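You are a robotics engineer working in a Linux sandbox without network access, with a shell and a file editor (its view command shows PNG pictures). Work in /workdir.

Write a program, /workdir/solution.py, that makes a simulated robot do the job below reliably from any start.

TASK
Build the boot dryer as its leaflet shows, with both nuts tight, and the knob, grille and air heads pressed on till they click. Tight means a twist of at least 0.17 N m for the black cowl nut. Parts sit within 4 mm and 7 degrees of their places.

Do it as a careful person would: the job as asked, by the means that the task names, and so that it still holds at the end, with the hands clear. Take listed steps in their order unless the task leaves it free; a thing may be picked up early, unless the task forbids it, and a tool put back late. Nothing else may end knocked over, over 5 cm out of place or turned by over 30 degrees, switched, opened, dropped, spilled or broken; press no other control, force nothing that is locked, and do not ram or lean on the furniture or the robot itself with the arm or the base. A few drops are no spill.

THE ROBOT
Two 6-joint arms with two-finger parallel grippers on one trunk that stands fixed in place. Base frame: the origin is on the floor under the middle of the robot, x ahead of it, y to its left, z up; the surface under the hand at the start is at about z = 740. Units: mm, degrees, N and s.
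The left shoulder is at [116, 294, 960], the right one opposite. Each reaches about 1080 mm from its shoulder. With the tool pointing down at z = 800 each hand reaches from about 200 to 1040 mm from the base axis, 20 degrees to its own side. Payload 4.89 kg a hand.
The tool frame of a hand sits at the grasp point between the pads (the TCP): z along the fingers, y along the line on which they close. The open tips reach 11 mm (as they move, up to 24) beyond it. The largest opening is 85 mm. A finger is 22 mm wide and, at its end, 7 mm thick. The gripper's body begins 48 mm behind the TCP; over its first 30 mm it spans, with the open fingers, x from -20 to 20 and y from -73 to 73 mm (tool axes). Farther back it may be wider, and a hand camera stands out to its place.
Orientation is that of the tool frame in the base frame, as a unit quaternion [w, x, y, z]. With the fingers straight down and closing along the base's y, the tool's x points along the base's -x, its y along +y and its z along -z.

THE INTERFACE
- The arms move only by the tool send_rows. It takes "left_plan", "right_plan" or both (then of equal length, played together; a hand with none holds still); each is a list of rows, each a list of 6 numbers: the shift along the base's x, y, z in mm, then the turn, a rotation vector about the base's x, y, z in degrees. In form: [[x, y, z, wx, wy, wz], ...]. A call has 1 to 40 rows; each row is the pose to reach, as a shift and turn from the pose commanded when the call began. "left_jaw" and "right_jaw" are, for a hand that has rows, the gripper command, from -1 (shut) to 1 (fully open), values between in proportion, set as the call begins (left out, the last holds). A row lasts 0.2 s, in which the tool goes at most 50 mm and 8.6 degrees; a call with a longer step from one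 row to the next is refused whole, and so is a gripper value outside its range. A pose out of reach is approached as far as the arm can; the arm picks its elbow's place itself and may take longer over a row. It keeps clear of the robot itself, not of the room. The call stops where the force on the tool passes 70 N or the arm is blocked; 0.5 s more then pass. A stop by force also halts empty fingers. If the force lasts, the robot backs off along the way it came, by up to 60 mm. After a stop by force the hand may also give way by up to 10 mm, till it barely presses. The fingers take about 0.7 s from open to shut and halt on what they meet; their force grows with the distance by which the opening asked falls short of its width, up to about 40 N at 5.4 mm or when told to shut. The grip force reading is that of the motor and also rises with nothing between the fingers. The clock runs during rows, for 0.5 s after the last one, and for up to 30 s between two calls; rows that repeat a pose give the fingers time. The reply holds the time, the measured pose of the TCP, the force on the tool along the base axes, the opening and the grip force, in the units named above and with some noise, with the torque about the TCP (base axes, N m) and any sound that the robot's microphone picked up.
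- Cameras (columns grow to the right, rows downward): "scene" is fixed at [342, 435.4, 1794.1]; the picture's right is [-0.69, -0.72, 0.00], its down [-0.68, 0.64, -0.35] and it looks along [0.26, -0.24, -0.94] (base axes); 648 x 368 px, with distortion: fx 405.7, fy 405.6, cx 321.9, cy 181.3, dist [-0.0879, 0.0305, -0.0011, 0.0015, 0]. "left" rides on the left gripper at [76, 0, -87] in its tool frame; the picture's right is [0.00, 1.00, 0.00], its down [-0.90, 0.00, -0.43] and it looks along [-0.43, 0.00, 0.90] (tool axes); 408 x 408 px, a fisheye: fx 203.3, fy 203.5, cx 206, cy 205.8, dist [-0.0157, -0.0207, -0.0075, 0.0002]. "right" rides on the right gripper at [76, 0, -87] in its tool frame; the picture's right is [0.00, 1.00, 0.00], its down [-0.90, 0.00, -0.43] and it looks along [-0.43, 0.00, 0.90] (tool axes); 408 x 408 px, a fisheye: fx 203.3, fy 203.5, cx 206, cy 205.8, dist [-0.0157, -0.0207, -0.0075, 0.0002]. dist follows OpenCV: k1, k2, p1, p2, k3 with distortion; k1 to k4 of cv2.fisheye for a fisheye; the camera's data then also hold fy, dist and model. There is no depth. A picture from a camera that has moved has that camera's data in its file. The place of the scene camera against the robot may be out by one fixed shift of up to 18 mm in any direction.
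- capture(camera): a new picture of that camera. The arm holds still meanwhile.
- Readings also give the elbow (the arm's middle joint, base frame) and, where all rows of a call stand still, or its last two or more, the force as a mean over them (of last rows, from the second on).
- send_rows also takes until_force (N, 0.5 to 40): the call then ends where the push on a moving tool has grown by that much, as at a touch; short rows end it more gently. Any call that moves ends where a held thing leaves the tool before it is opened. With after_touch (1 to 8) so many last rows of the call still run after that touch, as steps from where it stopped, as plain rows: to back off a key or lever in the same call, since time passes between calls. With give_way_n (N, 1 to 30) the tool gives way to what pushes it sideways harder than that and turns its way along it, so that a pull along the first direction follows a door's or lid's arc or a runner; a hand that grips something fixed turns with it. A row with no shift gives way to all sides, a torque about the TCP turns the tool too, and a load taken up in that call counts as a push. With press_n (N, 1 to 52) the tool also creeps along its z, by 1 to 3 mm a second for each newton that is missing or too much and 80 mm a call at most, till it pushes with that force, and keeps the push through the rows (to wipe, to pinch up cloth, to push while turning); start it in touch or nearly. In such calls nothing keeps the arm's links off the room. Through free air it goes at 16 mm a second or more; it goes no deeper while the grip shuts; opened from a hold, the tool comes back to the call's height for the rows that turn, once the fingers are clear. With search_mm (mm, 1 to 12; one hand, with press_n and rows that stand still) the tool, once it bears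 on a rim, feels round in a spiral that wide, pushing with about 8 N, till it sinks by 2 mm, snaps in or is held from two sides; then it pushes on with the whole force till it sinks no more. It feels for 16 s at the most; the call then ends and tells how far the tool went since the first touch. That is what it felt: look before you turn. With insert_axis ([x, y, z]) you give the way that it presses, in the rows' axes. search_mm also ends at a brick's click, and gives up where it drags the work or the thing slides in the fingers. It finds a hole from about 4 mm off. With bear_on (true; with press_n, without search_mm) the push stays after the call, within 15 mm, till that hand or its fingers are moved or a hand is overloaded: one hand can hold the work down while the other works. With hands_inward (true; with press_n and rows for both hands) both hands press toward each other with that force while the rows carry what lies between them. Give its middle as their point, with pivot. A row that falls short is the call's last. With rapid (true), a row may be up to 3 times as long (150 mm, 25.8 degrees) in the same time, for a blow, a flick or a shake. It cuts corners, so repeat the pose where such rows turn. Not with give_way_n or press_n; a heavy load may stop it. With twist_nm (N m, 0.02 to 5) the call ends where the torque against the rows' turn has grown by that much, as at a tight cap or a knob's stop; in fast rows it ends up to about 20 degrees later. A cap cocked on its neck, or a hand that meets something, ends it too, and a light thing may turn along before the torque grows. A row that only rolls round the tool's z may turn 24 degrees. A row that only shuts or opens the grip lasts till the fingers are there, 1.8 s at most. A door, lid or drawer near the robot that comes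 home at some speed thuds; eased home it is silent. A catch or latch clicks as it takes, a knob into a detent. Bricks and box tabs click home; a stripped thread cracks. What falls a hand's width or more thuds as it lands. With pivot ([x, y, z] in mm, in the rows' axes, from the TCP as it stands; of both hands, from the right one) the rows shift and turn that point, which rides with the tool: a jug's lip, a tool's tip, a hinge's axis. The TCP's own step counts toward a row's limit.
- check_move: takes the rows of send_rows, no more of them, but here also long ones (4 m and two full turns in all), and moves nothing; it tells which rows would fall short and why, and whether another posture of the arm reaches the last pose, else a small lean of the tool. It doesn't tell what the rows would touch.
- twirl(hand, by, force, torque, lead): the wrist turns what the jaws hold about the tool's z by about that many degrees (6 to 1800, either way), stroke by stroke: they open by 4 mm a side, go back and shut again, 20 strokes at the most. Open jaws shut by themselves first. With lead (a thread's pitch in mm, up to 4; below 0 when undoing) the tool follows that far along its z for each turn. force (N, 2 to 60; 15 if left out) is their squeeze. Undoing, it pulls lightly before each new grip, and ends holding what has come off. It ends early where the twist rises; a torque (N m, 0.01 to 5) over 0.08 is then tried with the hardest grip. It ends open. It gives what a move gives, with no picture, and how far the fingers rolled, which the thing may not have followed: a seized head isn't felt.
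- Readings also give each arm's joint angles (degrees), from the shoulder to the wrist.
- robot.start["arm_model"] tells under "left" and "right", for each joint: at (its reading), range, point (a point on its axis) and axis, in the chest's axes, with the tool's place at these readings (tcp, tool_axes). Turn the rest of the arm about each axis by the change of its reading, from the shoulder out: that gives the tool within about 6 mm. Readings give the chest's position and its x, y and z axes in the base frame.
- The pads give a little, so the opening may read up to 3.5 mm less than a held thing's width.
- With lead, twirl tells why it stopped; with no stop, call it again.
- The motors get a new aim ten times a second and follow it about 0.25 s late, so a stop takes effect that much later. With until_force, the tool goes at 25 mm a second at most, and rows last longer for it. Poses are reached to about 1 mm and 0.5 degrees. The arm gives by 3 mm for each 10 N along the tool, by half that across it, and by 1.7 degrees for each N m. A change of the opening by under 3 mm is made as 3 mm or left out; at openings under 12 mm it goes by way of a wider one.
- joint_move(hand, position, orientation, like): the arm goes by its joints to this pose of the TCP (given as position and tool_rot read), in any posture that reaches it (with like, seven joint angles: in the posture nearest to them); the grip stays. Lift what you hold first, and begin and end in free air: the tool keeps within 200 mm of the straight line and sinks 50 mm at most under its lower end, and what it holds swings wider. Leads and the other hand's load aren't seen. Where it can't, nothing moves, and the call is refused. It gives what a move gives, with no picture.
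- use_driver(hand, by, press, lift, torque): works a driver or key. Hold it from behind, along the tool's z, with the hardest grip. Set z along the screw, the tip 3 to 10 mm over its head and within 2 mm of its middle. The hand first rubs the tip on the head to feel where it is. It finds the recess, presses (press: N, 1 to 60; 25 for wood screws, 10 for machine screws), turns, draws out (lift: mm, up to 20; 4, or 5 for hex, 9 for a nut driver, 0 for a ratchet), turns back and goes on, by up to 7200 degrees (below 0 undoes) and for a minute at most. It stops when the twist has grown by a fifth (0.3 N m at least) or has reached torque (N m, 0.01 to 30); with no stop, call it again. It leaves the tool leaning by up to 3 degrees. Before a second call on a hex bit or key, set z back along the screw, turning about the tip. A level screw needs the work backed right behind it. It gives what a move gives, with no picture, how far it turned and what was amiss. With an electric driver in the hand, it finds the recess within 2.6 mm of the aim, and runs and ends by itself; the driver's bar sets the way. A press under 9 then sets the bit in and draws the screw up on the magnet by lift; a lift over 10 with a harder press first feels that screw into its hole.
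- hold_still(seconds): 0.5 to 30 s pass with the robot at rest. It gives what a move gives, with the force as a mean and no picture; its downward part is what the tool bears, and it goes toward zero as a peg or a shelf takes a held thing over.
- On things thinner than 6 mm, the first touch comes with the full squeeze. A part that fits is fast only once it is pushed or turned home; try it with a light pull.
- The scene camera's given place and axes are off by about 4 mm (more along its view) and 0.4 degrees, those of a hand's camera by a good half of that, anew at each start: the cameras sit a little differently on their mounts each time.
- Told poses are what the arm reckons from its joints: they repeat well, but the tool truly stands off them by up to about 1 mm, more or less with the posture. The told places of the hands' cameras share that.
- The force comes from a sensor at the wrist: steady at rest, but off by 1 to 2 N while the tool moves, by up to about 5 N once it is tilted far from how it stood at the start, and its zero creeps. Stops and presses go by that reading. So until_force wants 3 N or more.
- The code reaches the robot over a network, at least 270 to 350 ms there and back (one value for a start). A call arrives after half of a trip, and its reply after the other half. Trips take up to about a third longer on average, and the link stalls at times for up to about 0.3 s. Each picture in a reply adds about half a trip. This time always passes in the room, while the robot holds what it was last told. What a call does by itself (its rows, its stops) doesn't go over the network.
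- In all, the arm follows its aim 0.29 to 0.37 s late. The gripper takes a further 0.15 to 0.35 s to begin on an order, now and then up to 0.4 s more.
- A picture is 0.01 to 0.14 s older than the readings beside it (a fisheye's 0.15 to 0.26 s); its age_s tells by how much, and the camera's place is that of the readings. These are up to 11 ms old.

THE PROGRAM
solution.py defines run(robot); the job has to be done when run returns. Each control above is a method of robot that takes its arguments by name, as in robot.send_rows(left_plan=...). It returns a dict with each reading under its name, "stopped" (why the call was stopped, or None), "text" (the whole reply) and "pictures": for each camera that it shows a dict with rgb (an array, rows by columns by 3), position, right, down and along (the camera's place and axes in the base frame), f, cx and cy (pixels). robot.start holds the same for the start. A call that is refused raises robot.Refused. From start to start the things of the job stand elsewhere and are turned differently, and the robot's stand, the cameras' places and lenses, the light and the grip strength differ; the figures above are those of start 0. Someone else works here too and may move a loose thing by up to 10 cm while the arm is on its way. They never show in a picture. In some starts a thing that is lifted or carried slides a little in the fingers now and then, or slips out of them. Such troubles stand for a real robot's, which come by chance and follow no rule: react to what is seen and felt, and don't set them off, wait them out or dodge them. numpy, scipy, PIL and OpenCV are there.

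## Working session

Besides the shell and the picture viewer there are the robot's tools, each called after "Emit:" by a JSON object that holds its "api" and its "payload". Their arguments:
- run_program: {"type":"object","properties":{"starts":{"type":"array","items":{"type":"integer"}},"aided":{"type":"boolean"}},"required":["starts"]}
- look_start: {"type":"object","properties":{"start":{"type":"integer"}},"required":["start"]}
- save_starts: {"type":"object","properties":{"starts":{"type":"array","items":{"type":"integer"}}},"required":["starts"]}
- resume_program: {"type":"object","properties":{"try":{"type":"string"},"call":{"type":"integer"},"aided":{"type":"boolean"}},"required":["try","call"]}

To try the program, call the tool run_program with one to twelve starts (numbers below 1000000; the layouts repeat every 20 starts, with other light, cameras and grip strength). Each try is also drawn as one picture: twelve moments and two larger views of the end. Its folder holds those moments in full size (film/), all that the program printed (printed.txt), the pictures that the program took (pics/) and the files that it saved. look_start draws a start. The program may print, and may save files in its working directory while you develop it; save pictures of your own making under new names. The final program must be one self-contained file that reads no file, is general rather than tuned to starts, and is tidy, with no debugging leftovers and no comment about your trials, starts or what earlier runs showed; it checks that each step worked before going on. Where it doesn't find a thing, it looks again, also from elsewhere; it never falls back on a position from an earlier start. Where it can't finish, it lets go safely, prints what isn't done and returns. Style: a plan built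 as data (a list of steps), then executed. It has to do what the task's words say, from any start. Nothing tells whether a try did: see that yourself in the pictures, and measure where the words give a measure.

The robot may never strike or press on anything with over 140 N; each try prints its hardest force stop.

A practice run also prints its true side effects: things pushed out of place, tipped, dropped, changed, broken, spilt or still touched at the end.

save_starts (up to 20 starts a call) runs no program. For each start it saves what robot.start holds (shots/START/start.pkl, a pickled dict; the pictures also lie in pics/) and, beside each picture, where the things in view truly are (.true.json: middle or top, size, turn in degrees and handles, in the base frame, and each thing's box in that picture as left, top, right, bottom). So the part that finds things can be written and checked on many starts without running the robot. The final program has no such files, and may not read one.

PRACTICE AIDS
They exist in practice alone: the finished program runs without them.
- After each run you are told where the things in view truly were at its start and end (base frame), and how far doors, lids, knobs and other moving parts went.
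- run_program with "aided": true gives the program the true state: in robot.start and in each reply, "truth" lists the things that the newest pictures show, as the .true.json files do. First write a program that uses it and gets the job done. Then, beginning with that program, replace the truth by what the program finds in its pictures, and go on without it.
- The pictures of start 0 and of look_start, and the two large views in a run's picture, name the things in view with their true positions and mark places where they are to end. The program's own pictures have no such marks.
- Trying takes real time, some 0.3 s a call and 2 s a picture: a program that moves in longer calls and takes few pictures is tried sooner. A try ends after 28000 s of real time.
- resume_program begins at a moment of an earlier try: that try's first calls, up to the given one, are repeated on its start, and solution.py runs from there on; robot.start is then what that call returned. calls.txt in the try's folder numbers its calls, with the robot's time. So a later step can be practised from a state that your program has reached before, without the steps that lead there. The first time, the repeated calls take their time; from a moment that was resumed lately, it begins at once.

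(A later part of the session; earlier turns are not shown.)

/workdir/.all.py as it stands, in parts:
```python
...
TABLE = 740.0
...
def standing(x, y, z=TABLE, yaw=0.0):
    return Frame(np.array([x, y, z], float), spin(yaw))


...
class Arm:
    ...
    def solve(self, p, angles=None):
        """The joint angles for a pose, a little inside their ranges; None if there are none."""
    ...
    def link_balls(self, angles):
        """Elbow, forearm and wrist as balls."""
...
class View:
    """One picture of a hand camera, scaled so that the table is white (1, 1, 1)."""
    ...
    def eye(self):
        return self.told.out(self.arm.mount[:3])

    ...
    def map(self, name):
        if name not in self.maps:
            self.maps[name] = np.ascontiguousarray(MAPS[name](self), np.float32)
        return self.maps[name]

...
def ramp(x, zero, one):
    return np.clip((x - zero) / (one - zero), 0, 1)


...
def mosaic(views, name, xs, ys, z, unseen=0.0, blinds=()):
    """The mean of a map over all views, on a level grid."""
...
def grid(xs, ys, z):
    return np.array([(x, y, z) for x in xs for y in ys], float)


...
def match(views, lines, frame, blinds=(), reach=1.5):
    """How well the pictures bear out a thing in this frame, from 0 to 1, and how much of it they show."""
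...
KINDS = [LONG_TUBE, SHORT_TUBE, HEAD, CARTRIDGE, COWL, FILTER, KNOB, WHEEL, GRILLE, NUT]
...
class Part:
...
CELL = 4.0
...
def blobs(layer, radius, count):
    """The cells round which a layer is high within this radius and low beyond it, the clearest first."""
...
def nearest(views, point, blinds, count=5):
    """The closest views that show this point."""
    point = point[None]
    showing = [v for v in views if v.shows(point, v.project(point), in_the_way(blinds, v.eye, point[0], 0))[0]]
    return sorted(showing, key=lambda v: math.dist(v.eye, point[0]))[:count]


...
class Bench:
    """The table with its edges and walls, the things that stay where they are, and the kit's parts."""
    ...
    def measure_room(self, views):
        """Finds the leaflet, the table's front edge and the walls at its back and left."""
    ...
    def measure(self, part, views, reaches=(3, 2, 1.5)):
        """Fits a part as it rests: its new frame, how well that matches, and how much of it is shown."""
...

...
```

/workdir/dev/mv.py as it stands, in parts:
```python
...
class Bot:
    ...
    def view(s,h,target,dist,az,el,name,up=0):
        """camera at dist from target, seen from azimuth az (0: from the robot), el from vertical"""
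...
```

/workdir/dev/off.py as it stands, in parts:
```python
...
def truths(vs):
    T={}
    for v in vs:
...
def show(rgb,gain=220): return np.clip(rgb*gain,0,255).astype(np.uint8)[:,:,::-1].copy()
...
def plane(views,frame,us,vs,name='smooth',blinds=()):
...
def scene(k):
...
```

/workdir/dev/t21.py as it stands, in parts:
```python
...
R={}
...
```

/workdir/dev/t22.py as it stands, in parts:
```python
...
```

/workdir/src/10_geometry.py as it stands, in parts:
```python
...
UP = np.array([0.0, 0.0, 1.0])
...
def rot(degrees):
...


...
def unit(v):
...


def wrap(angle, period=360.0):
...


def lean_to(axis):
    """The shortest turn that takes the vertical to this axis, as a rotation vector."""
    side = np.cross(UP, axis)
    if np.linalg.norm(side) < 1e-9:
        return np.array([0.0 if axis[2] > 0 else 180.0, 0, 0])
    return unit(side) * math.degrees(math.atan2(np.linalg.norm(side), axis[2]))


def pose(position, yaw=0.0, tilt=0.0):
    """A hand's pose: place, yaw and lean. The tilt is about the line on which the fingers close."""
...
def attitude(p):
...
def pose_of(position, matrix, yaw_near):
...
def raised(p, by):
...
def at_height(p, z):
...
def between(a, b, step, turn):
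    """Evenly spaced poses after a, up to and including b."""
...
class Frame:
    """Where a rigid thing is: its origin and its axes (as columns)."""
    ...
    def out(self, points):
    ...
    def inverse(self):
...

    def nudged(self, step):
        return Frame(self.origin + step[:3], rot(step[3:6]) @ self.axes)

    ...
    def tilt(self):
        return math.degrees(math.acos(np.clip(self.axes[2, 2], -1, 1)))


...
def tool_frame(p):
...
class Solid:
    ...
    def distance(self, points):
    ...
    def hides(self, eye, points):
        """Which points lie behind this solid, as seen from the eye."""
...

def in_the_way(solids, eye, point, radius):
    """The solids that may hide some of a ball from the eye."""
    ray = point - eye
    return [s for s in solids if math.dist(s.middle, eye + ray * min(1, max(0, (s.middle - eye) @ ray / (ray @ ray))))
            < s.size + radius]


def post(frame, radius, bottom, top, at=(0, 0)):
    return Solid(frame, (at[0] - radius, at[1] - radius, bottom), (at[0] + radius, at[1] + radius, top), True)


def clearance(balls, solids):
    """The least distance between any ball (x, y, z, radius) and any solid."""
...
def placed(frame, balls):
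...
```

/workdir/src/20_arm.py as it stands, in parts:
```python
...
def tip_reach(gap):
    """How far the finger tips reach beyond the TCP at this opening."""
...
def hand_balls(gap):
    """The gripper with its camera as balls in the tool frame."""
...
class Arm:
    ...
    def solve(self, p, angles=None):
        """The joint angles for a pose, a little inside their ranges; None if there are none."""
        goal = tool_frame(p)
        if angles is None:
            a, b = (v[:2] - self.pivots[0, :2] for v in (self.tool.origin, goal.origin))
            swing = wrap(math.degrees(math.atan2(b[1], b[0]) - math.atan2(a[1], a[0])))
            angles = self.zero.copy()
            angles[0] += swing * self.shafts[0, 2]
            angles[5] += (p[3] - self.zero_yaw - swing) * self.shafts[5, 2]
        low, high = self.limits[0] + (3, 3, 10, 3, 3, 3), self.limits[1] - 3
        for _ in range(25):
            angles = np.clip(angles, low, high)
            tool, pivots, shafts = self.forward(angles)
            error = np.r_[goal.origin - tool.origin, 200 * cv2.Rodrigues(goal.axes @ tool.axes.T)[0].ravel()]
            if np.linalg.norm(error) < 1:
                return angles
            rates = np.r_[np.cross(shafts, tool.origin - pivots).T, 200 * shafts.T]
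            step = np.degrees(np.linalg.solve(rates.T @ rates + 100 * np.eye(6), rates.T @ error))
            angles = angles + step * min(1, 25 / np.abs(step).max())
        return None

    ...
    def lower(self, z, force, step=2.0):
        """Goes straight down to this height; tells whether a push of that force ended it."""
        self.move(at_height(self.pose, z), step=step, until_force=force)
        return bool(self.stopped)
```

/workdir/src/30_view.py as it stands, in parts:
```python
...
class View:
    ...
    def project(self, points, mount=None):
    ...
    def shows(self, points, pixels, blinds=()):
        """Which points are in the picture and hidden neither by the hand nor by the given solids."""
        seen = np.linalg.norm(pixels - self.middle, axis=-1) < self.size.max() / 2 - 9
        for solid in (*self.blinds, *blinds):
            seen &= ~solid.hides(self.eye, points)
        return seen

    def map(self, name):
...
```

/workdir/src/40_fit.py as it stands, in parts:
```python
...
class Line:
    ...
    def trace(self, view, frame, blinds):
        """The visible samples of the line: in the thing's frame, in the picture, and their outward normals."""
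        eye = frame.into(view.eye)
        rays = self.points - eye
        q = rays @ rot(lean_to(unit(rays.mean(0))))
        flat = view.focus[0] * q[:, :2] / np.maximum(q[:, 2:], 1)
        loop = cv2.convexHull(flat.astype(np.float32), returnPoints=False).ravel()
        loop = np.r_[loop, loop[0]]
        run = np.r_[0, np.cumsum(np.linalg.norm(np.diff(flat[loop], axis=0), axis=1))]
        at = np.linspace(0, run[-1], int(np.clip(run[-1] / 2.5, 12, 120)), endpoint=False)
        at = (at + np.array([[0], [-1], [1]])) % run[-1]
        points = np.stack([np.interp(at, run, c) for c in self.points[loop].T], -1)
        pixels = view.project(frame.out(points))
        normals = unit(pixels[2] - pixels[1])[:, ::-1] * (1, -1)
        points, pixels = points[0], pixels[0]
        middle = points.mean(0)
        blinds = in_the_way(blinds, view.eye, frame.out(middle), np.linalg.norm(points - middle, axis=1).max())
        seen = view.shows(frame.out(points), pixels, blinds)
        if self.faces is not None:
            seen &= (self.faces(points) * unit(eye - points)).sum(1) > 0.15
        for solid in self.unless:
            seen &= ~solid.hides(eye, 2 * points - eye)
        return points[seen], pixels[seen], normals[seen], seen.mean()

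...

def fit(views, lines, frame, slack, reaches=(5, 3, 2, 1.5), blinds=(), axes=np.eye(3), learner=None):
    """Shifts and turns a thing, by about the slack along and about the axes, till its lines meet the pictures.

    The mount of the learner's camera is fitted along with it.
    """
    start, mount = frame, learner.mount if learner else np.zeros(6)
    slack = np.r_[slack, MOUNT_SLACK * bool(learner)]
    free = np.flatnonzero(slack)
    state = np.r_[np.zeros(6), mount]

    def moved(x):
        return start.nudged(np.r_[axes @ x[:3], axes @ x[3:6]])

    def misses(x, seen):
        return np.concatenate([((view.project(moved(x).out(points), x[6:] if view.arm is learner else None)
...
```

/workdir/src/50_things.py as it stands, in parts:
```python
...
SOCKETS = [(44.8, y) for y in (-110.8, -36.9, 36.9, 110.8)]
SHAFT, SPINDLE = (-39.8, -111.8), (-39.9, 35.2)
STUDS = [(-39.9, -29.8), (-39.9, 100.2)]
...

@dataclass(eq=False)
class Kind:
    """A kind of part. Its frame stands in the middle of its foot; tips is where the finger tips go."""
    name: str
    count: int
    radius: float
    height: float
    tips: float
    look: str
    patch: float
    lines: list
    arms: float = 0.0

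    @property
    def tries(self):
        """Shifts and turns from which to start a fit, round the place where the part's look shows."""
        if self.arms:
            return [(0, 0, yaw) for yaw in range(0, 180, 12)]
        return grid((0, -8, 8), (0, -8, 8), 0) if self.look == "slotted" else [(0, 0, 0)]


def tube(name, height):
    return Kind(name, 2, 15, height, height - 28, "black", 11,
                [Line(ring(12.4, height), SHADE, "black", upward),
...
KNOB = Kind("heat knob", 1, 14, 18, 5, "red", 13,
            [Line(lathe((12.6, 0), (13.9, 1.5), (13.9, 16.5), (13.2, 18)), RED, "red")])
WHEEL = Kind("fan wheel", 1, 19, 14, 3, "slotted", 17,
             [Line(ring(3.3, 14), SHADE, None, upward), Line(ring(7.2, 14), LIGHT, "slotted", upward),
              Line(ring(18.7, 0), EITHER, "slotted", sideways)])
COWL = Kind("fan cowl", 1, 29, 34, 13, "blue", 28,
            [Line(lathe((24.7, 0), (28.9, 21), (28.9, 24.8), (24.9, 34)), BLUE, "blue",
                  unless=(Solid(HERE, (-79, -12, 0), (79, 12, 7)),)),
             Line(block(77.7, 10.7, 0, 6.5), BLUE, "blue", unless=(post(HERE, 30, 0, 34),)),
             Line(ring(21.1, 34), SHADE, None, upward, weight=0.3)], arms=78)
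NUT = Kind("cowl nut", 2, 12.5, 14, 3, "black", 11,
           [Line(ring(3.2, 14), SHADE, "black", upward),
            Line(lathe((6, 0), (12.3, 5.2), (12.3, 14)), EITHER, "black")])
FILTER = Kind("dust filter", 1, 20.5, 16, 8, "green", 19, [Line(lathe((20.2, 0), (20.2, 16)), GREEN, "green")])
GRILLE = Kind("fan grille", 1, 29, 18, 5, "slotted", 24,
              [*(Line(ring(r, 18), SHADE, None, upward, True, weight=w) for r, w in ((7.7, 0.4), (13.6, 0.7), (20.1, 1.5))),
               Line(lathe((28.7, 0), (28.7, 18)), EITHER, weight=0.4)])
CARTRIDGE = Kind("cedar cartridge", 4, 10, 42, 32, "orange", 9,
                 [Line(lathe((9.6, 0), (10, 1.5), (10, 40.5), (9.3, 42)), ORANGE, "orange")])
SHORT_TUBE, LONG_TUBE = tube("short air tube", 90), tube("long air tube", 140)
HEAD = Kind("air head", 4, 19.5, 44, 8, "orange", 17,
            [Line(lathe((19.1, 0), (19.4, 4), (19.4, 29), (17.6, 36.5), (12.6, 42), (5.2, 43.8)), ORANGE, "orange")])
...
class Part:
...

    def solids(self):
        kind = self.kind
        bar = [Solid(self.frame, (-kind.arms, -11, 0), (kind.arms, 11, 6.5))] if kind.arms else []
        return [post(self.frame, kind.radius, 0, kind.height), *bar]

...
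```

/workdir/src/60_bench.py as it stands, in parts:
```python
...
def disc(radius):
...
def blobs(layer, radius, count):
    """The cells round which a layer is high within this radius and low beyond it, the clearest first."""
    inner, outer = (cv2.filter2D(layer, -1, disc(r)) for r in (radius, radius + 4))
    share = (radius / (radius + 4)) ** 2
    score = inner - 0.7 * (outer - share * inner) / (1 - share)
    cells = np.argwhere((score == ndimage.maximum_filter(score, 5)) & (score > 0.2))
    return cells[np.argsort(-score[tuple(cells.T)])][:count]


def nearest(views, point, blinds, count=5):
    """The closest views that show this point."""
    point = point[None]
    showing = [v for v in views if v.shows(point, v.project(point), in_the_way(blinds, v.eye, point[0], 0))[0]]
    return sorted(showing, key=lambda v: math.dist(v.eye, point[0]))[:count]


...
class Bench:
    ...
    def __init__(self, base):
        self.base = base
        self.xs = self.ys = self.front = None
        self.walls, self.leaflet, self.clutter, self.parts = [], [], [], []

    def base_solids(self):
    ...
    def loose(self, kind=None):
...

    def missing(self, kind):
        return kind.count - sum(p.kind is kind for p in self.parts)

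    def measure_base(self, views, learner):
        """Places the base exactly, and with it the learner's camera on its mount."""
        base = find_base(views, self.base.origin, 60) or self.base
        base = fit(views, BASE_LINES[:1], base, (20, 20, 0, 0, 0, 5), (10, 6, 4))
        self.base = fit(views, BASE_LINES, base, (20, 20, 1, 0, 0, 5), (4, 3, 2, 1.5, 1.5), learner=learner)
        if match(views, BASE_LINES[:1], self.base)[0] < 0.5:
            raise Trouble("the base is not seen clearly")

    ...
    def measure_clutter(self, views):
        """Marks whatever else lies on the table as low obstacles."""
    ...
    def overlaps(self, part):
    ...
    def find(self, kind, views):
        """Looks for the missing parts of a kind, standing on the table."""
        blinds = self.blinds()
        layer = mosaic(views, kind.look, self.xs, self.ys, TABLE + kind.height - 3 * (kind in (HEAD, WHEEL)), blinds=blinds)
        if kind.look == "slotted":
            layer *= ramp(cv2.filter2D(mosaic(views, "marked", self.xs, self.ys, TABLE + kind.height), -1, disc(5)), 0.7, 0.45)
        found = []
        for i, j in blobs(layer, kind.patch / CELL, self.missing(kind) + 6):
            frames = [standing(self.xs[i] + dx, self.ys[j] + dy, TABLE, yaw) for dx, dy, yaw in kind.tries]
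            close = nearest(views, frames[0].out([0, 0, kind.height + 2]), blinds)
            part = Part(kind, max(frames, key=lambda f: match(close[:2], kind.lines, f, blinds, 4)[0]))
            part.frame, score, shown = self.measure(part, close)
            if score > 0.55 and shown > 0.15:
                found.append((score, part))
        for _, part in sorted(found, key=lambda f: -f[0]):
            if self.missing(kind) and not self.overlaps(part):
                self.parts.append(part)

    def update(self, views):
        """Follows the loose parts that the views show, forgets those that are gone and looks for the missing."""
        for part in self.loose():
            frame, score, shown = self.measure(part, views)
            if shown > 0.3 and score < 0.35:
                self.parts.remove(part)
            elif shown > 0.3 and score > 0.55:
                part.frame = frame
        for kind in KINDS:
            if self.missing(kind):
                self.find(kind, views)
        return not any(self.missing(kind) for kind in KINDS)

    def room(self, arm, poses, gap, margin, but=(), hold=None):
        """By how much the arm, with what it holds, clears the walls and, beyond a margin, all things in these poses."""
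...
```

View /workdir/pics/m.png

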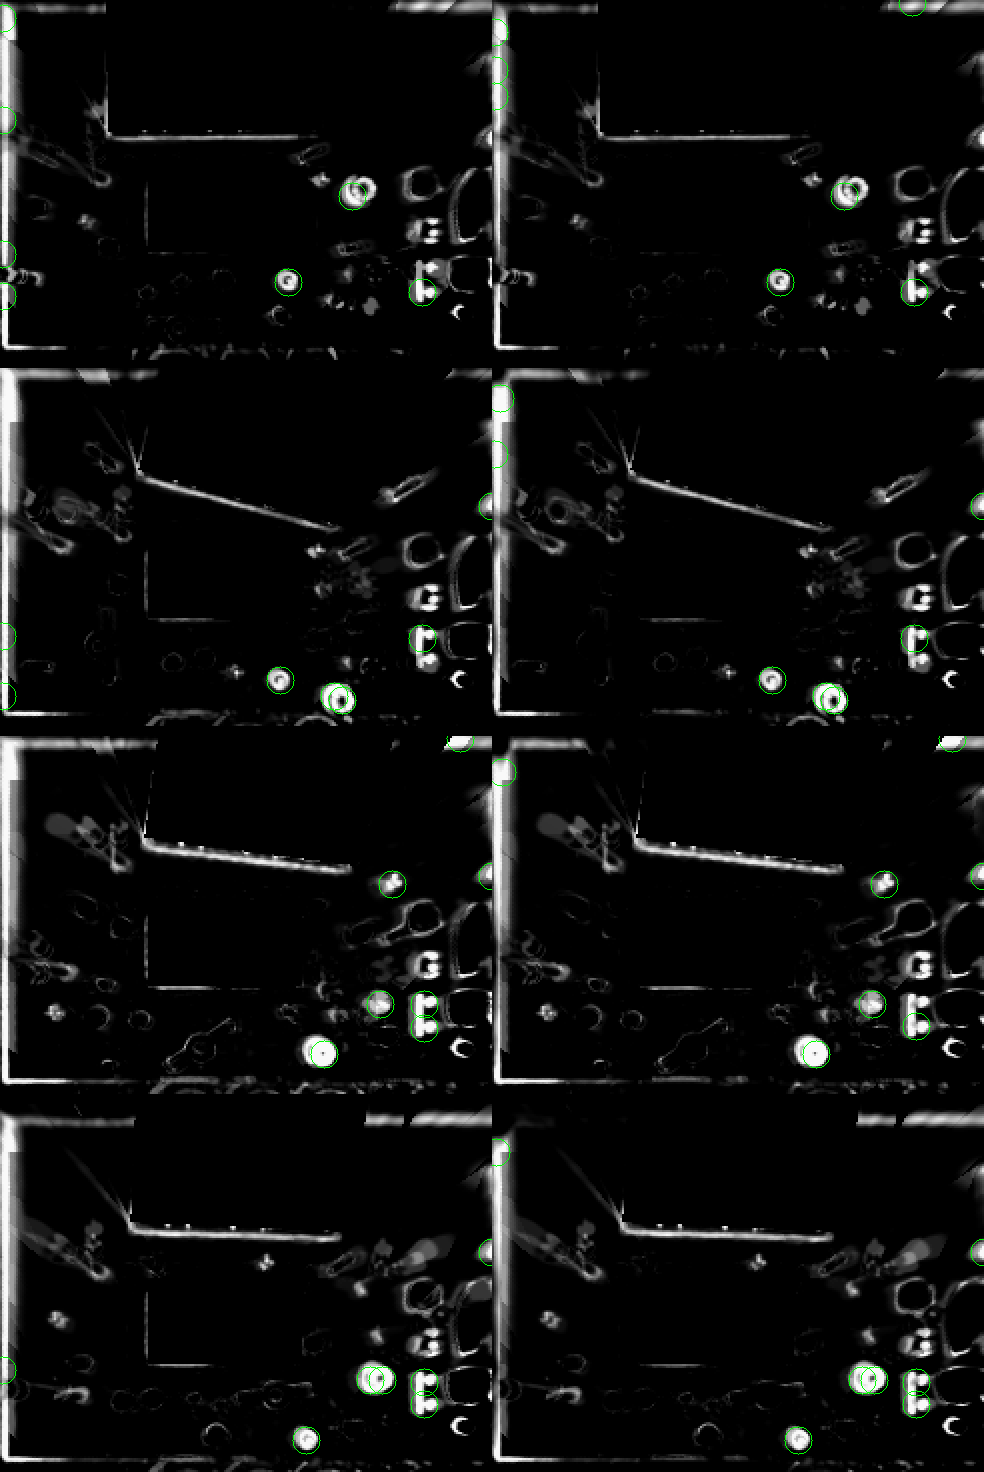

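```bash
cd /workdir && python - <<'EOF'
p='src/60_bench.py'; s=open(p).read()
s=s.replace("""        if kind.look == "slotted":
            layer *= ramp(cv2.filter2D(mosaic(views, "marked", self.xs, self.ys, TABLE + kind.height), -1, disc(5)), 0.7, 0.45)
""","")
s=s.replace("inner, outer = (cv2.filter2D(layer, -1, disc(r)) for r in (radius, radius + 4))","inner, outer = (cv2.filter2D(layer, -1, disc(r), borderType=cv2.BORDER_REPLICATE) for r in (radius, radius + 4))")
s=s.replace("self.missing(kind) + 6):","self.missing(kind) + 8):")
s=s.replace("""                found.append((score, part))
""","""                found.append((score, part))
            if sum(score > 0.8 for score, _ in found) > 2 * self.missing(kind) - 2:
                break
""")
open(p,'w').write(s)
p='src/50_things.py'; s=open(p).read()
s=s.replace("grid((0, -8, 8), (0, -8, 8), 0)","grid(range(-12, 13, 6), range(-12, 13, 6), 0)")
open(p,'w').write(s)
EOF
cd dev; export OMP_NUM_THREADS=1; (python t21.py 0 1 2 3 4 5 6 7 8 9 >a.txt & python t21.py 10 11 12 13 14 15 16 17 18 19 > b.txt; wait); cat a.txt b.txt | sed -E 's/clutter \[.*\] / /' | cut -c1-200
```

```text
0 True 19 edges -292 420 440 err 1.8 [(0.79, 'fan grille'), (0.81, 'heat knob')]  3.5 16.1 2.3
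1 True 19 edges -292 424 440 err 1.8 [(0.65, 'cowl nut'), (0.72, 'fan grille')]  3.2 15.0 2.4
2 True 19 edges -292 428 440 err 1.7 [(0.73, 'fan wheel'), (0.8, 'dust filter')]  3.1 15.7 2.4
3 True 19 edges -292 420 440 err 1.2 [(0.83, 'fan grille'), (0.88, 'cedar cartridge')]  3.2 14.4 2.3
4 True 19 edges -292 424 440 err 2.0 [(0.64, 'fan grille'), (0.72, 'cowl nut')]  3.2 15.3 2.4
5 True 19 edges -292 420 440 err 1.8 [(0.72, 'dust filter'), (0.75, 'cowl nut')]  3.1 14.6 2.5
6 True 19 edges -292 424 440 err 2.5 [(0.81, 'cowl nut'), (0.86, 'dust filter')]  3.4 15.3 2.4
7 True 19 edges -292 416 440 err 2.6 [(0.8, 'cowl nut'), (0.85, 'dust filter')]  3.4 14.3 2.3
8 True 19 edges -292 420 440 err 1.7 [(0.72, 'dust filter'), (0.83, 'cowl nut')]  3.3 15.0 2.4
9 True 19 edges -292 420 440 err 1.5 [(0.75, 'cowl nut'), (0.84, 'fan grille')]  3.3 15.0 2.3
10 True 19 edges -292 420 440 err 2.6 [(0.75, 'dust filter'), (0.85, 'cedar cartridge')]  3.6 15.1 2.3
11 True 19 edges -292 424 440 err 1.9 [(0.76, 'cowl nut'), (0.8, 'fan grille')]  3.1 14.0 2.3
12 True 19 edges -292 420 440 err 1.7 [(0.81, 'cowl nut'), (0.86, 'fan grille')]  3.3 14.7 2.4
13 False 18 edges -292 424 440 err 1.1 [(0.81, 'cowl nut'), (0.88, 'dust filter')]  3.2 15.0 2.2
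14 True 19 edges -292 420 440 err 2.8 [(0.74, 'fan wheel'), (0.8, 'cowl nut')]  3.2 15.1 2.4
15 True 19 edges -292 420 440 err 1.2 [(0.77, 'cowl nut'), (0.82, 'cedar cartridge')]  3.3 14.6 2.4
16 True 19 edges -292 420 440 err 3.4 [(0.84, 'fan cowl'), (0.84, 'short air tube')]  3.3 15.2 2.4
17 True 19 edges -292 420 440 err 2.0 [(0.87, 'short air tube'), (0.89, 'cowl nut')]  3.2 14.4 2.2
18 True 19 edges -292 440 440 err 1.7 [(0.75, 'fan grille'), (0.81, 'cowl nut')]  3.4 16.6 2.5
19 True 19 edges -292 424 440 err 1.1 [(0.8, 'cowl nut'), (0.88, 'fan cowl')]  3.4 15.1 2.4
```

```bash
cd /workdir && python - <<'EOF'
p='src/60_bench.py'; s=open(p).read()
a=s.index("            if score > 0.55 and shown > 0.15:"); b=s.index("    def update(")
s=s[:a]+'''            if score > 0.8 and shown > 0.15 and not self.overlaps(part):
                self.parts.append(part)
            elif score > 0.55 and shown > 0.15:
                doubtful.append((score, part))
            if not self.missing(kind):
                return
        for _, part in sorted(doubtful, key=lambda d: -d[0]):
            if self.missing(kind) and not self.overlaps(part):
                self.parts.append(part)

'''+s[b:]
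s=s.replace("        found = []\n","        doubtful = []\n")
s=s.replace("v.shows(point, v.project(point), in_the_way(blinds, v.eye, point[0], 0))[0]","v.shows(point, v.project(point), blinds)[0]")
open(p,'w').write(s)
p='src/30_view.py'; s=open(p).read()
s=s.replace("""        for solid in (*self.blinds, *blinds):
            seen &= ~solid.hides(self.eye, points)
        return seen
""","""        eye = self.eye
        rays = unit(points - eye)
        for solid in (*self.blinds, *blinds):
            way = solid.middle - eye
            tangent = way @ way - solid.size ** 2
            doubt = seen & (rays @ way > (math.sqrt(tangent) if tangent > 0 else -np.inf))
            if doubt.any():
                seen[doubt] = ~solid.hides(eye, points[doubt])
        return seen
""")
open(p,'w').write(s)
p='src/40_fit.py'; s=open(p).read()
s=s.replace("""        middle = points.mean(0)
        blinds = in_the_way(blinds, view.eye, frame.out(middle), np.linalg.norm(points - middle, axis=1).max())
""","")
open(p,'w').write(s)
p='src/10_geometry.py'; s=open(p).read()
a=s.index("def in_the_way"); b=s.index("def post(")
s=s[:a]+s[b:]
open(p,'w').write(s)
EOF
cd dev; export OMP_NUM_THREADS=1; (python t21.py 0 1 4 7 >a.txt & python t21.py 13 14 15 18 > b.txt; wait); cat a.txt b.txt | sed -E 's/clutter \[.*\] / /' | cut -c1-200; python -m cProfile -s tottime t21.py 3 | head -25 | cut -c1-150
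```

```text
0 True 19 edges -292 420 440 err 1.8 [(0.79, 'fan grille'), (0.81, 'heat knob')]  1.5 3.6 0.8
1 True 19 edges -292 424 440 err 1.8 [(0.65, 'cowl nut'), (0.72, 'fan grille')]  1.5 3.7 0.7
4 True 19 edges -292 424 440 err 2.0 [(0.64, 'fan grille'), (0.72, 'cowl nut')]  1.4 3.4 0.7
7 True 19 edges -292 416 440 err 2.6 [(0.8, 'cowl nut'), (0.85, 'dust filter')]  1.4 2.5 0.7
13 False 18 edges -292 424 440 err 1.1 [(0.81, 'cowl nut'), (0.88, 'dust filter')]  1.5 3.4 0.7
14 True 19 edges -292 420 440 err 2.8 [(0.74, 'fan wheel'), (0.8, 'cowl nut')]  1.5 3.3 0.7
15 True 19 edges -292 420 440 err 1.2 [(0.77, 'cowl nut'), (0.82, 'cedar cartridge')]  1.5 2.7 0.7
18 True 19 edges -292 440 440 err 1.7 [(0.75, 'fan grille'), (0.81, 'cowl nut')]  1.4 3.7 0.7
3 True 19 edges -292 420 440 err 1.2 [(0.83, 'fan grille'), (0.88, 'cedar cartridge')] clutter [(-204, -492), (-134, -400), (-158, -424), (-122, -494)
         2224953 function calls (2208690 primitive calls) in 5.613 seconds

   Ordered by: internal time

   ncalls  tottime  percall  cumtime  percall filename:lineno(function)
   131133    1.500    0.000    1.500    0.000 {method 'reduce' of 'numpy.ufunc' objects}
     2885    0.811    0.000    2.448    0.001 .all.py:377(shows)
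     9176    0.366    0.000    0.565    0.000 .all.py:369(project)
     7769    0.340    0.000    1.220    0.000 .all.py:140(hides)
    27407    0.207    0.000    0.212    0.000 .all.py:90(into)
     2242    0.151    0.000    0.350    0.000 .all.py:518(search)
     2293    0.122    0.000    1.255    0.001 .all.py:496(trace)
    21880    0.111    0.000    0.486    0.000 _linalg.py:2623(norm)
    18211    0.093    0.000    0.093    0.000 {Rodrigues}
        3    0.090    0.030    0.812    0.271 .all.py:449(find_pattern)
    11217    0.084    0.000    0.118    0.000 _index_tricks_impl.py:344(__getitem__)
    27697    0.073    0.000    0.077    0.000 .all.py:87(out)
     2765    0.073    0.000    0.073    0.000 {remap}
       19    0.062    0.003    2.673    0.141 .all.py:437(mosaic)
    11098    0.059    0.000    0.235    0.000 .all.py:33(unit)
       51    0.049    0.001    0.049    0.001 .all.py:37(wrap)
       20    0.037    0.002    0.037    0.002 {filter2D}
      400    0.035    0.000    0.132    0.000 .all.py:131(distance)
     2308    0.034    0.000    0.107    0.000 numeric.py:1556(cross)
```

```bash
cd /workdir/dev && OMP_NUM_THREADS=1 python t22.py 13; cat > t25.py <<'EOF'
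from off import *
k=13
A,st,vs,B,Lf,bl=scene(k); T=truths(vs); vs=vs[2:]
b=Bench(B); b.measure_room(vs); b.update(vs)
for kind in KINDS:
  if b.missing(kind):
    x=[t for t in T if t['name']==kind.name][0]
    layer = mosaic(vs, kind.look, b.xs, b.ys, TABLE + kind.height, blinds=b.blinds())
    bs=blobs(layer,kind.patch/CELL,30)
    print([(int(b.xs[i]-x['centre'][0]),int(b.ys[j]-x['centre'][1])) for i,j in bs])
    p=Part(kind,standing(*x['centre'][:2])); print(b.measure(p,vs)[1:])
    for dx in range(0,8,2): print(dx,round(match(nearest(vs,p.middle,b.blinds())[:2],kind.lines,standing(x['centre'][0]+dx,x['centre'][1]),b.blinds(),4)[0],2))
    i,j=bs[0]; close=nearest(vs,p.middle,b.blinds())
    print(np.array([match(close[:2],kind.lines,standing(b.xs[i]+dx,b.ys[j]+dy),b.blinds(),4)[0] for dx,dy,_ in kind.tries]).reshape(5,5).round(2))
EOF
OMP_NUM_THREADS=1 python t25.py
```

```text
13 [523. 199. 740.] ['fan grille']
  not found fan grille [-102. -348.    9.]
[(90, 96), (-1, 0), (-53, -55), (498, 780), (-9, -59), (478, 780), (422, 784), (250, -191), (66, -67), (242, 776), (182, 776), (366, 780), (518, -107), (-65, 780), (294, 780), (402, -191), (-33, 780), (26, 780), (514, 688), (86, 780), (-149, 780), (46, -75), (514, 596), (114, 776), (522, -191), (114, 732), (-97, -131), (514, 556), (338, -191), (-29, -191)]
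(np.float64(0.8095875659620474), np.float64(0.9549060868086282))
0 0.76
2 0.75
4 0.77
6 0.69
[[0.38 0.49 0.54 0.5  0.41]
 [0.51 0.64 0.65 0.54 0.44]
 [0.51 0.59 0.64 0.52 0.4 ]
 [0.45 0.5  0.52 0.43 0.35]
 [0.34 0.37 0.34 0.35 0.3 ]]
```

```bash
cd /workdir && python - <<'EOF'
p='src/60_bench.py'; s=open(p).read()
old=s[s.index("            part = Part(kind, max(frames"):s.index("            if score > 0.8 and")]
s=s.replace(old,'''            frames = heapq.nlargest(3, frames, key=lambda f: match(close[:2], kind.lines, f, blinds, 2.5)[0])
            frame, score, shown = max((self.measure(Part(kind, f), close) for f in frames), key=lambda m: m[1])
            part = Part(kind, frame)
''')
open(p,'w').write(s)
EOF
cd dev; export OMP_NUM_THREADS=1; (python t21.py 0 1 2 3 4 5 6 7 8 9 >a.txt & python t21.py 10 11 12 13 14 15 16 17 18 19 > b.txt; wait); cat a.txt b.txt | sed -E 's/clutter \[.*\] / /' | cut -c1-200
```

```text
0 True 19 edges -292 420 440 err 1.8 [(0.79, 'fan grille'), (0.81, 'heat knob')]  1.5 4.3 0.7
1 True 19 edges -292 424 440 err 1.8 [(0.65, 'cowl nut'), (0.72, 'fan grille')]  1.3 4.4 0.7
2 True 19 edges -292 428 440 err 1.7 [(0.73, 'fan wheel'), (0.8, 'dust filter')]  1.5 3.9 0.7
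3 True 19 edges -292 420 440 err 1.2 [(0.83, 'fan grille'), (0.88, 'cedar cartridge')]  1.4 2.9 0.7
4 True 19 edges -292 424 440 err 2.0 [(0.64, 'fan grille'), (0.72, 'cowl nut')]  1.4 4.3 0.7
5 True 19 edges -292 420 440 err 1.8 [(0.72, 'dust filter'), (0.75, 'cowl nut')]  1.4 3.0 0.7
6 True 19 edges -292 424 440 err 2.5 [(0.81, 'cowl nut'), (0.86, 'dust filter')]  1.3 3.0 0.7
7 True 19 edges -292 416 440 err 2.6 [(0.8, 'cowl nut'), (0.85, 'dust filter')]  1.5 2.9 0.7
8 True 19 edges -292 420 440 err 1.7 [(0.72, 'dust filter'), (0.83, 'cowl nut')]  1.3 2.7 0.7
9 True 19 edges -292 420 440 err 1.5 [(0.75, 'cowl nut'), (0.84, 'fan grille')]  1.4 2.7 0.7
10 True 19 edges -292 420 440 err 2.6 [(0.75, 'dust filter'), (0.85, 'cedar cartridge')]  1.5 3.2 0.8
11 True 19 edges -292 424 440 err 1.9 [(0.76, 'cowl nut'), (0.8, 'fan grille')]  1.4 2.9 0.7
12 True 19 edges -292 420 440 err 1.7 [(0.81, 'cowl nut'), (0.86, 'fan grille')]  1.4 2.8 0.7
13 True 19 edges -292 424 440 err 1.2 [(0.81, 'cowl nut'), (0.81, 'fan grille')]  1.4 2.8 0.7
14 True 19 edges -292 420 440 err 2.8 [(0.74, 'fan wheel'), (0.8, 'cowl nut')]  1.4 3.9 0.7
15 True 19 edges -292 420 440 err 1.2 [(0.77, 'cowl nut'), (0.82, 'cedar cartridge')]  1.5 3.1 0.7
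16 True 19 edges -292 420 440 err 3.4 [(0.84, 'fan cowl'), (0.84, 'short air tube')]  1.4 2.8 0.7
17 True 19 edges -292 420 440 err 2.0 [(0.87, 'short air tube'), (0.89, 'cowl nut')]  1.4 3.0 0.8
18 True 19 edges -292 440 440 err 1.6 [(0.75, 'fan grille'), (0.81, 'cowl nut')]  1.4 4.5 0.8
19 True 19 edges -292 424 440 err 1.1 [(0.8, 'cowl nut'), (0.87, 'fan cowl')]  1.4 2.9 0.7
```

```bash
cd /workdir && python - <<'EOF'
p='src/40_fit.py'; s=open(p).read()
s=s.replace('''def fit(views, lines, frame, slack, reaches=(5, 3, 2, 1.5), blinds=(), axes=np.eye(3), learner=None):
    """Shifts and turns a thing, by about the slack along and about the axes, till its lines meet the pictures.

    The mount of the learner's camera is fitted along with it.
    """
    start, mount = frame, learner.mount if learner else np.zeros(6)
''','''def fit(views, lines, frame, slack, reaches=(5, 3, 2, 1.5), blinds=(), pivot=None, learner=None):
    """Shifts and turns a thing by about the slack, in the pivot's axes, till its lines meet the pictures.

    The mount of the learner's camera is fitted along with it.
    """
    pivot = pivot or Frame(frame.origin)
    start, mount = pivot.inverse() @ frame, learner.mount if learner else np.zeros(6)
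''')
s=s.replace("return start.nudged(np.r_[axes @ x[:3], axes @ x[3:6]])","return pivot @ Frame(x[:3], rot(x[3:6])) @ start")
open(p,'w').write(s)
p='src/10_geometry.py'; s=open(p).read()
a=s.index("    def nudged"); b=s.index("    @property\n    def yaw")
s=s[:a]+s[b:]
s=s.replace('''def lean_to(axis):''','''def angle_between(a, b):
    return math.degrees(math.acos(np.clip(a @ b, -1, 1)))


def lean_to(axis):''')
s=s.replace("return math.degrees(math.acos(np.clip(self.axes[2, 2], -1, 1)))","return angle_between(self.axes[:, 2], UP)")
open(p,'w').write(s)
p='src/20_arm.py'; s=open(p).read()
s=s.replace('''            angles[5] += (p[3] - self.zero_yaw - swing) * self.shafts[5, 2]
''','''            angles[5] += (p[3] - self.zero_yaw - swing) * self.shafts[5, 2]
            if not self.limits[0, 5] - 20 < angles[5] < self.limits[1, 5] + 20:
                return None
''')
s+='''
    def look(self):
        reply = self.robot.capture(camera=self.side)
        return View(reply["pictures"][self.side], self)

'''
s=s.replace("        return bool(self.stopped)\n\n\n    def look","        return bool(self.stopped)\n\n    def look")
open(p,'w').write(s)
p='src/50_things.py'; s=open(p).read()
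s=s.replace('''    @property
    def tries(self):''','''    @property
    def opening(self):
        return 2 * self.radius + 12

    @property
    def tries(self):''')
s=s.replace('''    def solids(self):
        kind = self.kind
        bar''','''    @property
    def pinch(self):
        """The point on the part's axis that the pads hold."""
        return self.frame.out([0, 0, self.kind.tips + 8])

    def solids(self):
        kind = self.kind
        bar''')
s=s.rstrip('\n')+'''


@dataclass(eq=False)
class Step:
    """A part and its place on the base: the height of its foot when home, and how it is fastened.

    The part meets its place at the depth above that height, and a light push leaves it short of it.
    """
    kind: Kind
    at: tuple
    height: float
    depth: float
    short: float = 0.0
    fasten: str = ""

    @property
    def lean(self):
        """How far the hand may lean while it puts the part on."""
        return 0 if self.fasten == "screw" else 30 if self.kind.height > 30 else 15


'''
open(p,'w').write(s)
p='src/60_bench.py'; s=open(p).read()
s=s.replace('''    def missing(self, kind):
        return kind.count - sum(p.kind is kind for p in self.parts)
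''','''    def missing(self, kind):
        return kind.count - sum(p.kind is kind for p in self.parts + self.held)

    def seat(self, step, base=None):
        return (base or self.base) @ standing(*step.at, step.height)

    def seated_near(self, step, distance):
        place = self.seat(step).origin[:2]
        return [p for p in self.parts if p.seated and math.dist(p.frame.origin[:2], place) < distance]
''')
s=s.replace("self.walls, self.leaflet, self.clutter, self.parts = [], [], [], []","self.walls, self.leaflet, self.clutter, self.parts, self.held = [], [], [], [], []")
s=s.rstrip('\n')+"\n\n\n"
open(p,'w').write(s)
EOF
cat > src/70_planner.py <<'EOF'
# ------------------------------------------------------------------ choosing grasps, places and ways

AMPLE = 7.0
YAWS = range(-255, 256, 15)
TILTS = np.arange(-45, 46, 7.5)


def ranked(options, room):
    """Yields those of the (cost, pose) options that have room: the cheapest and roomiest first."""
    queue = sorted((cost, n, False, p) for n, (cost, p) in enumerate(options))
    while queue:
        cost, n, checked, p = heapq.heappop(queue)
        if checked:
            yield p
        elif (spare := room(p)) > 0:
            heapq.heappush(queue, (cost + max(0, AMPLE - spare), n, True, p))


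def exists(poses):
    return next(poses, None) is not None


def grasp_pose(part, yaw, tilt):
    """The pose in which the pads meet the part's axis, with the finger tips no lower than they should go."""
    reach = tip_reach(2 * part.kind.radius)
    p = pose(part.pinch, yaw, tilt)
    tool = attitude(p)
    p[:3] -= (reach - 8) * tool[:, 2]
    lowest = p[2] + reach * tool[2, 2] - 11 * abs(tool[2, 0])
    return raised(p, max(0, part.frame.origin[2] + part.kind.tips - lowest))


def grasps(bench, arm, part, lean):
    """The poses in which to take a part, such that the hand leans no more than this when it is upright."""
    options = []
    for yaw in part.frame.yaw * bool(part.kind.arms) + np.array(YAWS):
        askew = abs(wrap(yaw - part.frame.yaw, 180)) * bool(part.kind.arms)
        for tilt in TILTS[np.abs(TILTS) <= lean]:
            cost = 0.25 * abs(tilt) + 0.05 * askew + 0.003 * abs(yaw - arm.pose[3])
            options.append((cost, grasp_pose(part, yaw, tilt)))
    return ranked(options, lambda p: bench.room(arm, [p, raised(p, 110)], part.kind.opening, 0.5, (part,)) - 2)


def holding(load, frame, yaw_near):
    """The hand's pose that brings the part it holds into this frame."""
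    tool = frame @ load.frame.inverse()
    return pose_of(tool.origin, tool.axes, yaw_near)


def settings(bench, arm, load, place, but=()):
    """The poses in which the hand stands a part on a place; one with arms goes lengthwise."""
    yaws = range(-270, 271, 180) if load.kind.arms else YAWS
    poses = [holding(load, place @ standing(0, 0, 0, yaw), yaw) for yaw in yaws]
    return ranked([(0.003 * abs(p[3] - arm.pose[3]), p) for p in poses],
                  lambda p: bench.room(arm, [p, raised(p, 80)], load.kind.opening, 0.5, but) - 2)


def free_places(bench, arm, kind):
    """Places on the table, clear of all else, from which the arm can take a part from straight above."""
    points = grid(bench.xs[::5], bench.ys[::5], TABLE + 10)
    away, out = (np.linalg.norm(points[:, :2] - c[:2], axis=1) for c in (bench.base.origin, arm.pivots[0]))
    free = np.min([s.distance(points) for s in bench.solids()] + [points[:, 0] - bench.front,
                  bench.base_solids()[0].distance(points) - 0.3 * kind.height, bench.ys[-1] - 150 - points[:, 1]], 0)
    free[(away > 380) | (out < 320) | (out > 860)] = 0
    for n in np.argsort(0.02 * away - np.minimum(free, 90))[:80]:
        place = standing(*points[n, :2])
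        if free[n] > kind.radius + 10 and exists(grasps(bench, arm, Part(kind, place), 0)):
            yield place


def routes(bench, arm, goal, gap, lowest):
    """Ways up and across to above a pose, the lowest first."""
    for z in np.arange(max(arm.pose[2], lowest), TABLE + 480, 20):
        a, b = at_height(arm.pose, z), at_height(goal, z)
        hub = bench.base.out((-40, 0, z - TABLE))
        for middle in ([], [np.r_[a[:3], b[3:]]], [np.r_[b[:3], a[3:]]], [np.r_[hub, a[3:]], np.r_[hub, b[3:]]]):
            way = [a, *middle, b]
            poses = [a] + [p for u, v in zip(way, way[1:]) for p in between(u, v, 25, 12)]
            if bench.room(arm, poses, gap, 17, hold=arm.load) > -2:
                yield way


EOF
cat > dev/t26.py <<'EOF'
from off import *
PLAN=[Step(KNOB,SHAFT,57,13,7,"click"),Step(WHEEL,SPINDLE,57,20),Step(COWL,SPINDLE,55,22),*(Step(NUT,s,61,16,6,"screw") for s in STUDS),Step(FILTER,SPINDLE,78,11,3),Step(GRILLE,SPINDLE,81,8,2,"click"),
 *(Step(CARTRIDGE,s,55,28) for s in SOCKETS),*(Step(k,s,61,36) for k,s in zip((SHORT_TUBE,SHORT_TUBE,LONG_TUBE,LONG_TUBE),SOCKETS)),*(Step(HEAD,s,h,14,9,"click") for h,s in zip((137,137,187,187),SOCKETS))]
for k in map(int,sys.argv[1:]):
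    A,st,vs,B,Lf,bl=scene(k); vs=vs[2:]
    b=Bench(B); b.measure_room(vs); b.update(vs); b.measure_clutter(vs); arm=A['left']; out=[]; t=time.time()
    for step in PLAN:
        c=[(p,next(grasps(b,arm,p,step.lean),None)) for p in b.loose(step.kind)]
        c.sort(key=lambda x:1e3 if x[1] is None else np.linalg.norm(x[1][4:])); part,g=c[0]; name=step.kind.name.split()[-1]
        if g is None:
            g=next(grasps(b,arm,part,45),None); rel=(part.frame.origin-B.origin)[:2].round().tolist()
            out.append(f'SHIFT {name}{rel} '+(f't{np.linalg.norm(g[4:]):.0f}' if g is not None else 'NOLEFT '+str(exists(grasps(b,A["right"],part,45)))))
            b.parts.remove(part); pl=next(free_places(b,arm,part.kind),None)
            if pl is None: out.append('NOPLACE'); b.parts.append(Part(step.kind,b.seat(step),True)); continue
            part=Part(part.kind,pl); b.parts.append(part); g=next(grasps(b,arm,part,0))
        elif np.linalg.norm(g[4:])>1: out.append(f'{name} t{np.linalg.norm(g[4:]):.0f}')
        r=b.room(arm,[g],part.kind.opening,0,(part,))
        if r<4: out.append(f'{name} room {r:.1f}')
        load=Part(part.kind,tool_frame(g).inverse()@part.frame); b.parts.remove(part); arm.pose=g; arm.load=load
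        s=next(settings(b,arm,load,b.seat(step),b.seated_near(step,70)),None)
        if s is None: out.append('NOSEAT '+name)
        else:
            w=next(routes(b,arm,s,2*part.kind.radius,s[2]+step.depth+40),None)
            if w is None: out.append('NOROUTE '+name)
            if step.fasten=='screw':
                balls=np.concatenate([placed(tool_frame(np.r_[s[:3],y,0,0]),hand_balls(37)) for y in range(0,360,15)])
                c=[(round(clearance(balls,p.solids())),p.kind.name) for p in b.loose()]
                if min(c)[0]<6: out.append(f'TWIRL {min(c)}')
            arm.pose=raised(s,60)
        arm.load=None; b.parts.append(Part(step.kind,b.seat(step)@standing(0,0,0,90),True))
    print(k,round(time.time()-t),'s','; '.join(out),flush=True)
EOF
cd dev; export OMP_NUM_THREADS=1; (python t26.py 0 1 2 3 4 5 6 7 8 9 >a.txt 2>&1 & python t26.py 10 11 12 13 14 15 16 17 18 19 > b.txt 2>&1; wait); cat a.txt b.txt | cut -c1-300
```

```text
0 7 s filter t15; cartridge t22; cartridge t30; tube t15
1 12 s SHIFT nut[-204.0, 326.0] t15; cartridge t8; SHIFT cartridge[207.0, 276.0] NOLEFT False; tube t15; head t30
2 4 s wheel t8; NOROUTE wheel; NOROUTE tube; tube t22
3 4 s cowl t15; SHIFT nut[-164.0, 81.0] t8; cartridge t8; tube t15
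4 6 s nut room 3.9; SHIFT filter[15.0, 378.0] t30; cartridge t8; tube t22; head t22
5 3 s SHIFT nut[-4.0, 298.0] t8; tube t7; NOROUTE tube; head t8
6 6 s knob t8; SHIFT nut[128.0, 309.0] t15; cartridge t15; tube t15; head t15
7 5 s cartridge t22; tube t22; head t15
8 5 s SHIFT nut[28.0, 311.0] t15; cartridge t8; tube t15; head t22
9 3 s SHIFT nut[25.0, 383.0] t22
10 4 s SHIFT knob[-30.0, 364.0] t22; cowl t8; SHIFT nut[-221.0, 355.0] t7; tube t22; head t8
11 3 s head t15
12 5 s knob t15; SHIFT nut[68.0, 229.0] t22; cartridge t22
13 4 s knob t8; SHIFT nut[16.0, 397.0] t30; cartridge t8; NOROUTE head
14 3 s wheel t8; SHIFT nut[-5.0, 366.0] t22; cartridge t8
15 2 s SHIFT nut[-132.0, 340.0] t8; SHIFT nut[133.0, -349.0] t8; tube t8
16 6 s cartridge t30; head t15
17 6 s SHIFT nut[-95.0, 326.0] t15; cartridge t8; cartridge t8; tube t22; NOROUTE tube; head t7; head t22
18 2 s SHIFT nut[13.0, 333.0] t15
19 3 s knob t15; tube t15; head t8
```

```bash
cd /workdir/dev && sed -e "s/if w is None: out.append('NOROUTE '+name)/if w is None: print('NOROUTE',name,g.round(),s.round(),[(int(z),round(b.room(arm,[at_height(g,z)],30,17,hold=load)),round(b.room(arm,[at_height(s,z)],30,17,hold=load)),round(b.room(arm,between(at_height(g,z),at_height(s,z),25,12),30,17,hold=load))) for z in np.arange(s[2]+60,1150,50)],arm.solve(g).round(),arm.solve(s).round())/" t26.py > t27.py; export OMP_NUM_THREADS=1; python t27.py 2 5 & python t27.py 13 17; wait
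cat > t28.py <<'EOF'
from off import *
A,st,vs,B,Lf,bl=scene(1); vs=vs[2:]
b=Bench(B); b.measure_room(vs); b.update(vs); b.measure_clutter(vs); arm=A['left']
part=max(b.loose(CARTRIDGE),key=lambda p:p.frame.origin[0]); print(part.frame.origin,B.origin,(b.leaflet[0].frame.origin-B.origin),Lf.yaw)
R=[]
for yaw in YAWS:
  for t in TILTS:
    p=grasp_pose(part,yaw,t); a=arm.solve(p)
    if a is None: continue
    H=placed(tool_frame(p),hand_balls(32)); L=arm.link_balls(a)+(0,0,0,6)
    c=[clearance(H,b.leaflet),clearance(L,b.leaflet),clearance(np.r_[H,L],b.walls),clearance(np.r_[H,L],[s for s in b.solids(part) if s is not b.leaflet[0]])]
    R.append((min(c),yaw,t,np.round(c)))
for r in sorted(R,key=lambda r:-r[0])[:12]: print(r)
im=show(plane(vs,Frame(np.array([0,0,755.])),np.arange(B.origin[0]+450,B.origin[0]-300,-1.),np.arange(B.origin[1]+480,B.origin[1]-220,-1.)))
cv2.imwrite('/workdir/pics/m.png',np.hstack([im[:750],cv2.resize(vs[1].raw[:,:,::-1],(750,750))]))
EOF
python t28.py
```

```text
NOROUTE head [ 716. -141.  770.   90.    0.    0.] [568. 310. 957.  90.   0.   0.] [(1016, 92, 21, -1), (1066, -1000, 58, 49), (1116, -1000, 104, -1000)] [ 32.  65.  45. 109.  90. 122.] [ -3.   7. 110. 118.  90.  87.]
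13 4 s knob t8; SHIFT nut[16.0, 397.0] t30; cartridge t8
NOROUTE wheel [ 717. -209.  766.   30.    4.   -6.] [533. 184. 823.  30.   4.  -6.] [(883, 14, 26, -23), (933, -1000, 74, 10), (983, -1000, 124, 60), (1033, -1000, 120, -1000), (1083, -1000, 117, -1000), (1133, -1000, 115, -1000)] [ 37.  74.  28. 105.  97.  67.] [ 14.  20. 121. 146.  95.  44.]
NOROUTE tube [ 714. -133.  875.   30.    0.    0.] [619. 187. 936.  30.   0.   0.] [(996, 61, 8, -25), (1046, -1000, 31, 3), (1096, -1000, 66, -1000), (1146, -1000, 111, -1000)] [ 31.  58.  42. 100.  90.  61.] [ 10.  20.  98. 118.  90.  40.]
2 3 s wheel t8; tube t22
NOROUTE tube [ 674. -203.  875.   45.    0.    0.] [568. 260. 936.  45.   0.   0.] [(995, -1000, 8, -28), (1045, -1000, 27, -1000), (1095, -1000, 31, -1000), (1145, -1000, 66, -1000)] [37. 62. 35. 96. 90. 82.] [  3.  11. 110. 121.  90.  48.]
5 3 s SHIFT nut[-4.0, 298.0] t8; tube t7; head t8
NOROUTE tube [ 867. -105.  878.  120.  -19.  -11.] [716. 266. 938. 120. -19. -11.] [(998, 38, 8, -18), (1048, -1000, 27, -18), (1098, -1000, 31, -1000), (1148, -1000, 63, -1000)] [ 22.  66.  33. 117.  76. 144.] [ -6.  23.  99. 131.  70. 116.]
17 6 s SHIFT nut[-95.0, 326.0] t15; cartridge t8; cartridge t8; tube t22; head t7; head t22
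[880.13069786 425.62736752 740.        ] [673.36618571 149.52725726 739.87298888] [1.38697465e+02 2.18731287e+01 1.27011118e-01] 3.3100538545856084
(np.float64(-7.875939036470754), -105, np.float64(0.0), array([-5., 30., -8., 77.]))
(np.float64(-7.914209429235143), 75, np.float64(0.0), array([-5., 30., -8., 77.]))
(np.float64(-7.918135201960013), 90, np.float64(0.0), array([-5., 30., -8., 80.]))
(np.float64(-8.248773124395484), -120, np.float64(0.0), array([-8., 30., -8., 80.]))
(np.float64(-8.248773124395484), 60, np.float64(0.0), array([-8., 30., -8., 80.]))
(np.float64(-12.036488179409844), 0, np.float64(-45.0), array([-12., 133.,  -8.,  10.]))
(np.float64(-12.036488179409844), 180, np.float64(45.0), array([-12., 133.,  -8.,  10.]))
(np.float64(-12.300757171352132), 0, np.float64(-37.5), array([-12., 124.,  -7.,  13.]))
(np.float64(-12.300757171352132), 180, np.float64(37.5), array([-12., 124.,  -7.,  22.]))
(np.float64(-12.808405589871086), 0, np.float64(-30.0), array([-13., 111.,  -6.,  16.]))
(np.float64(-12.808405589871086), 180, np.float64(30.0), array([-13., 111.,  -6.,  31.]))
(np.float64(-13.129776770390379), 0, np.float64(-22.5), array([-13.,  95.,  -6.,  22.]))
```

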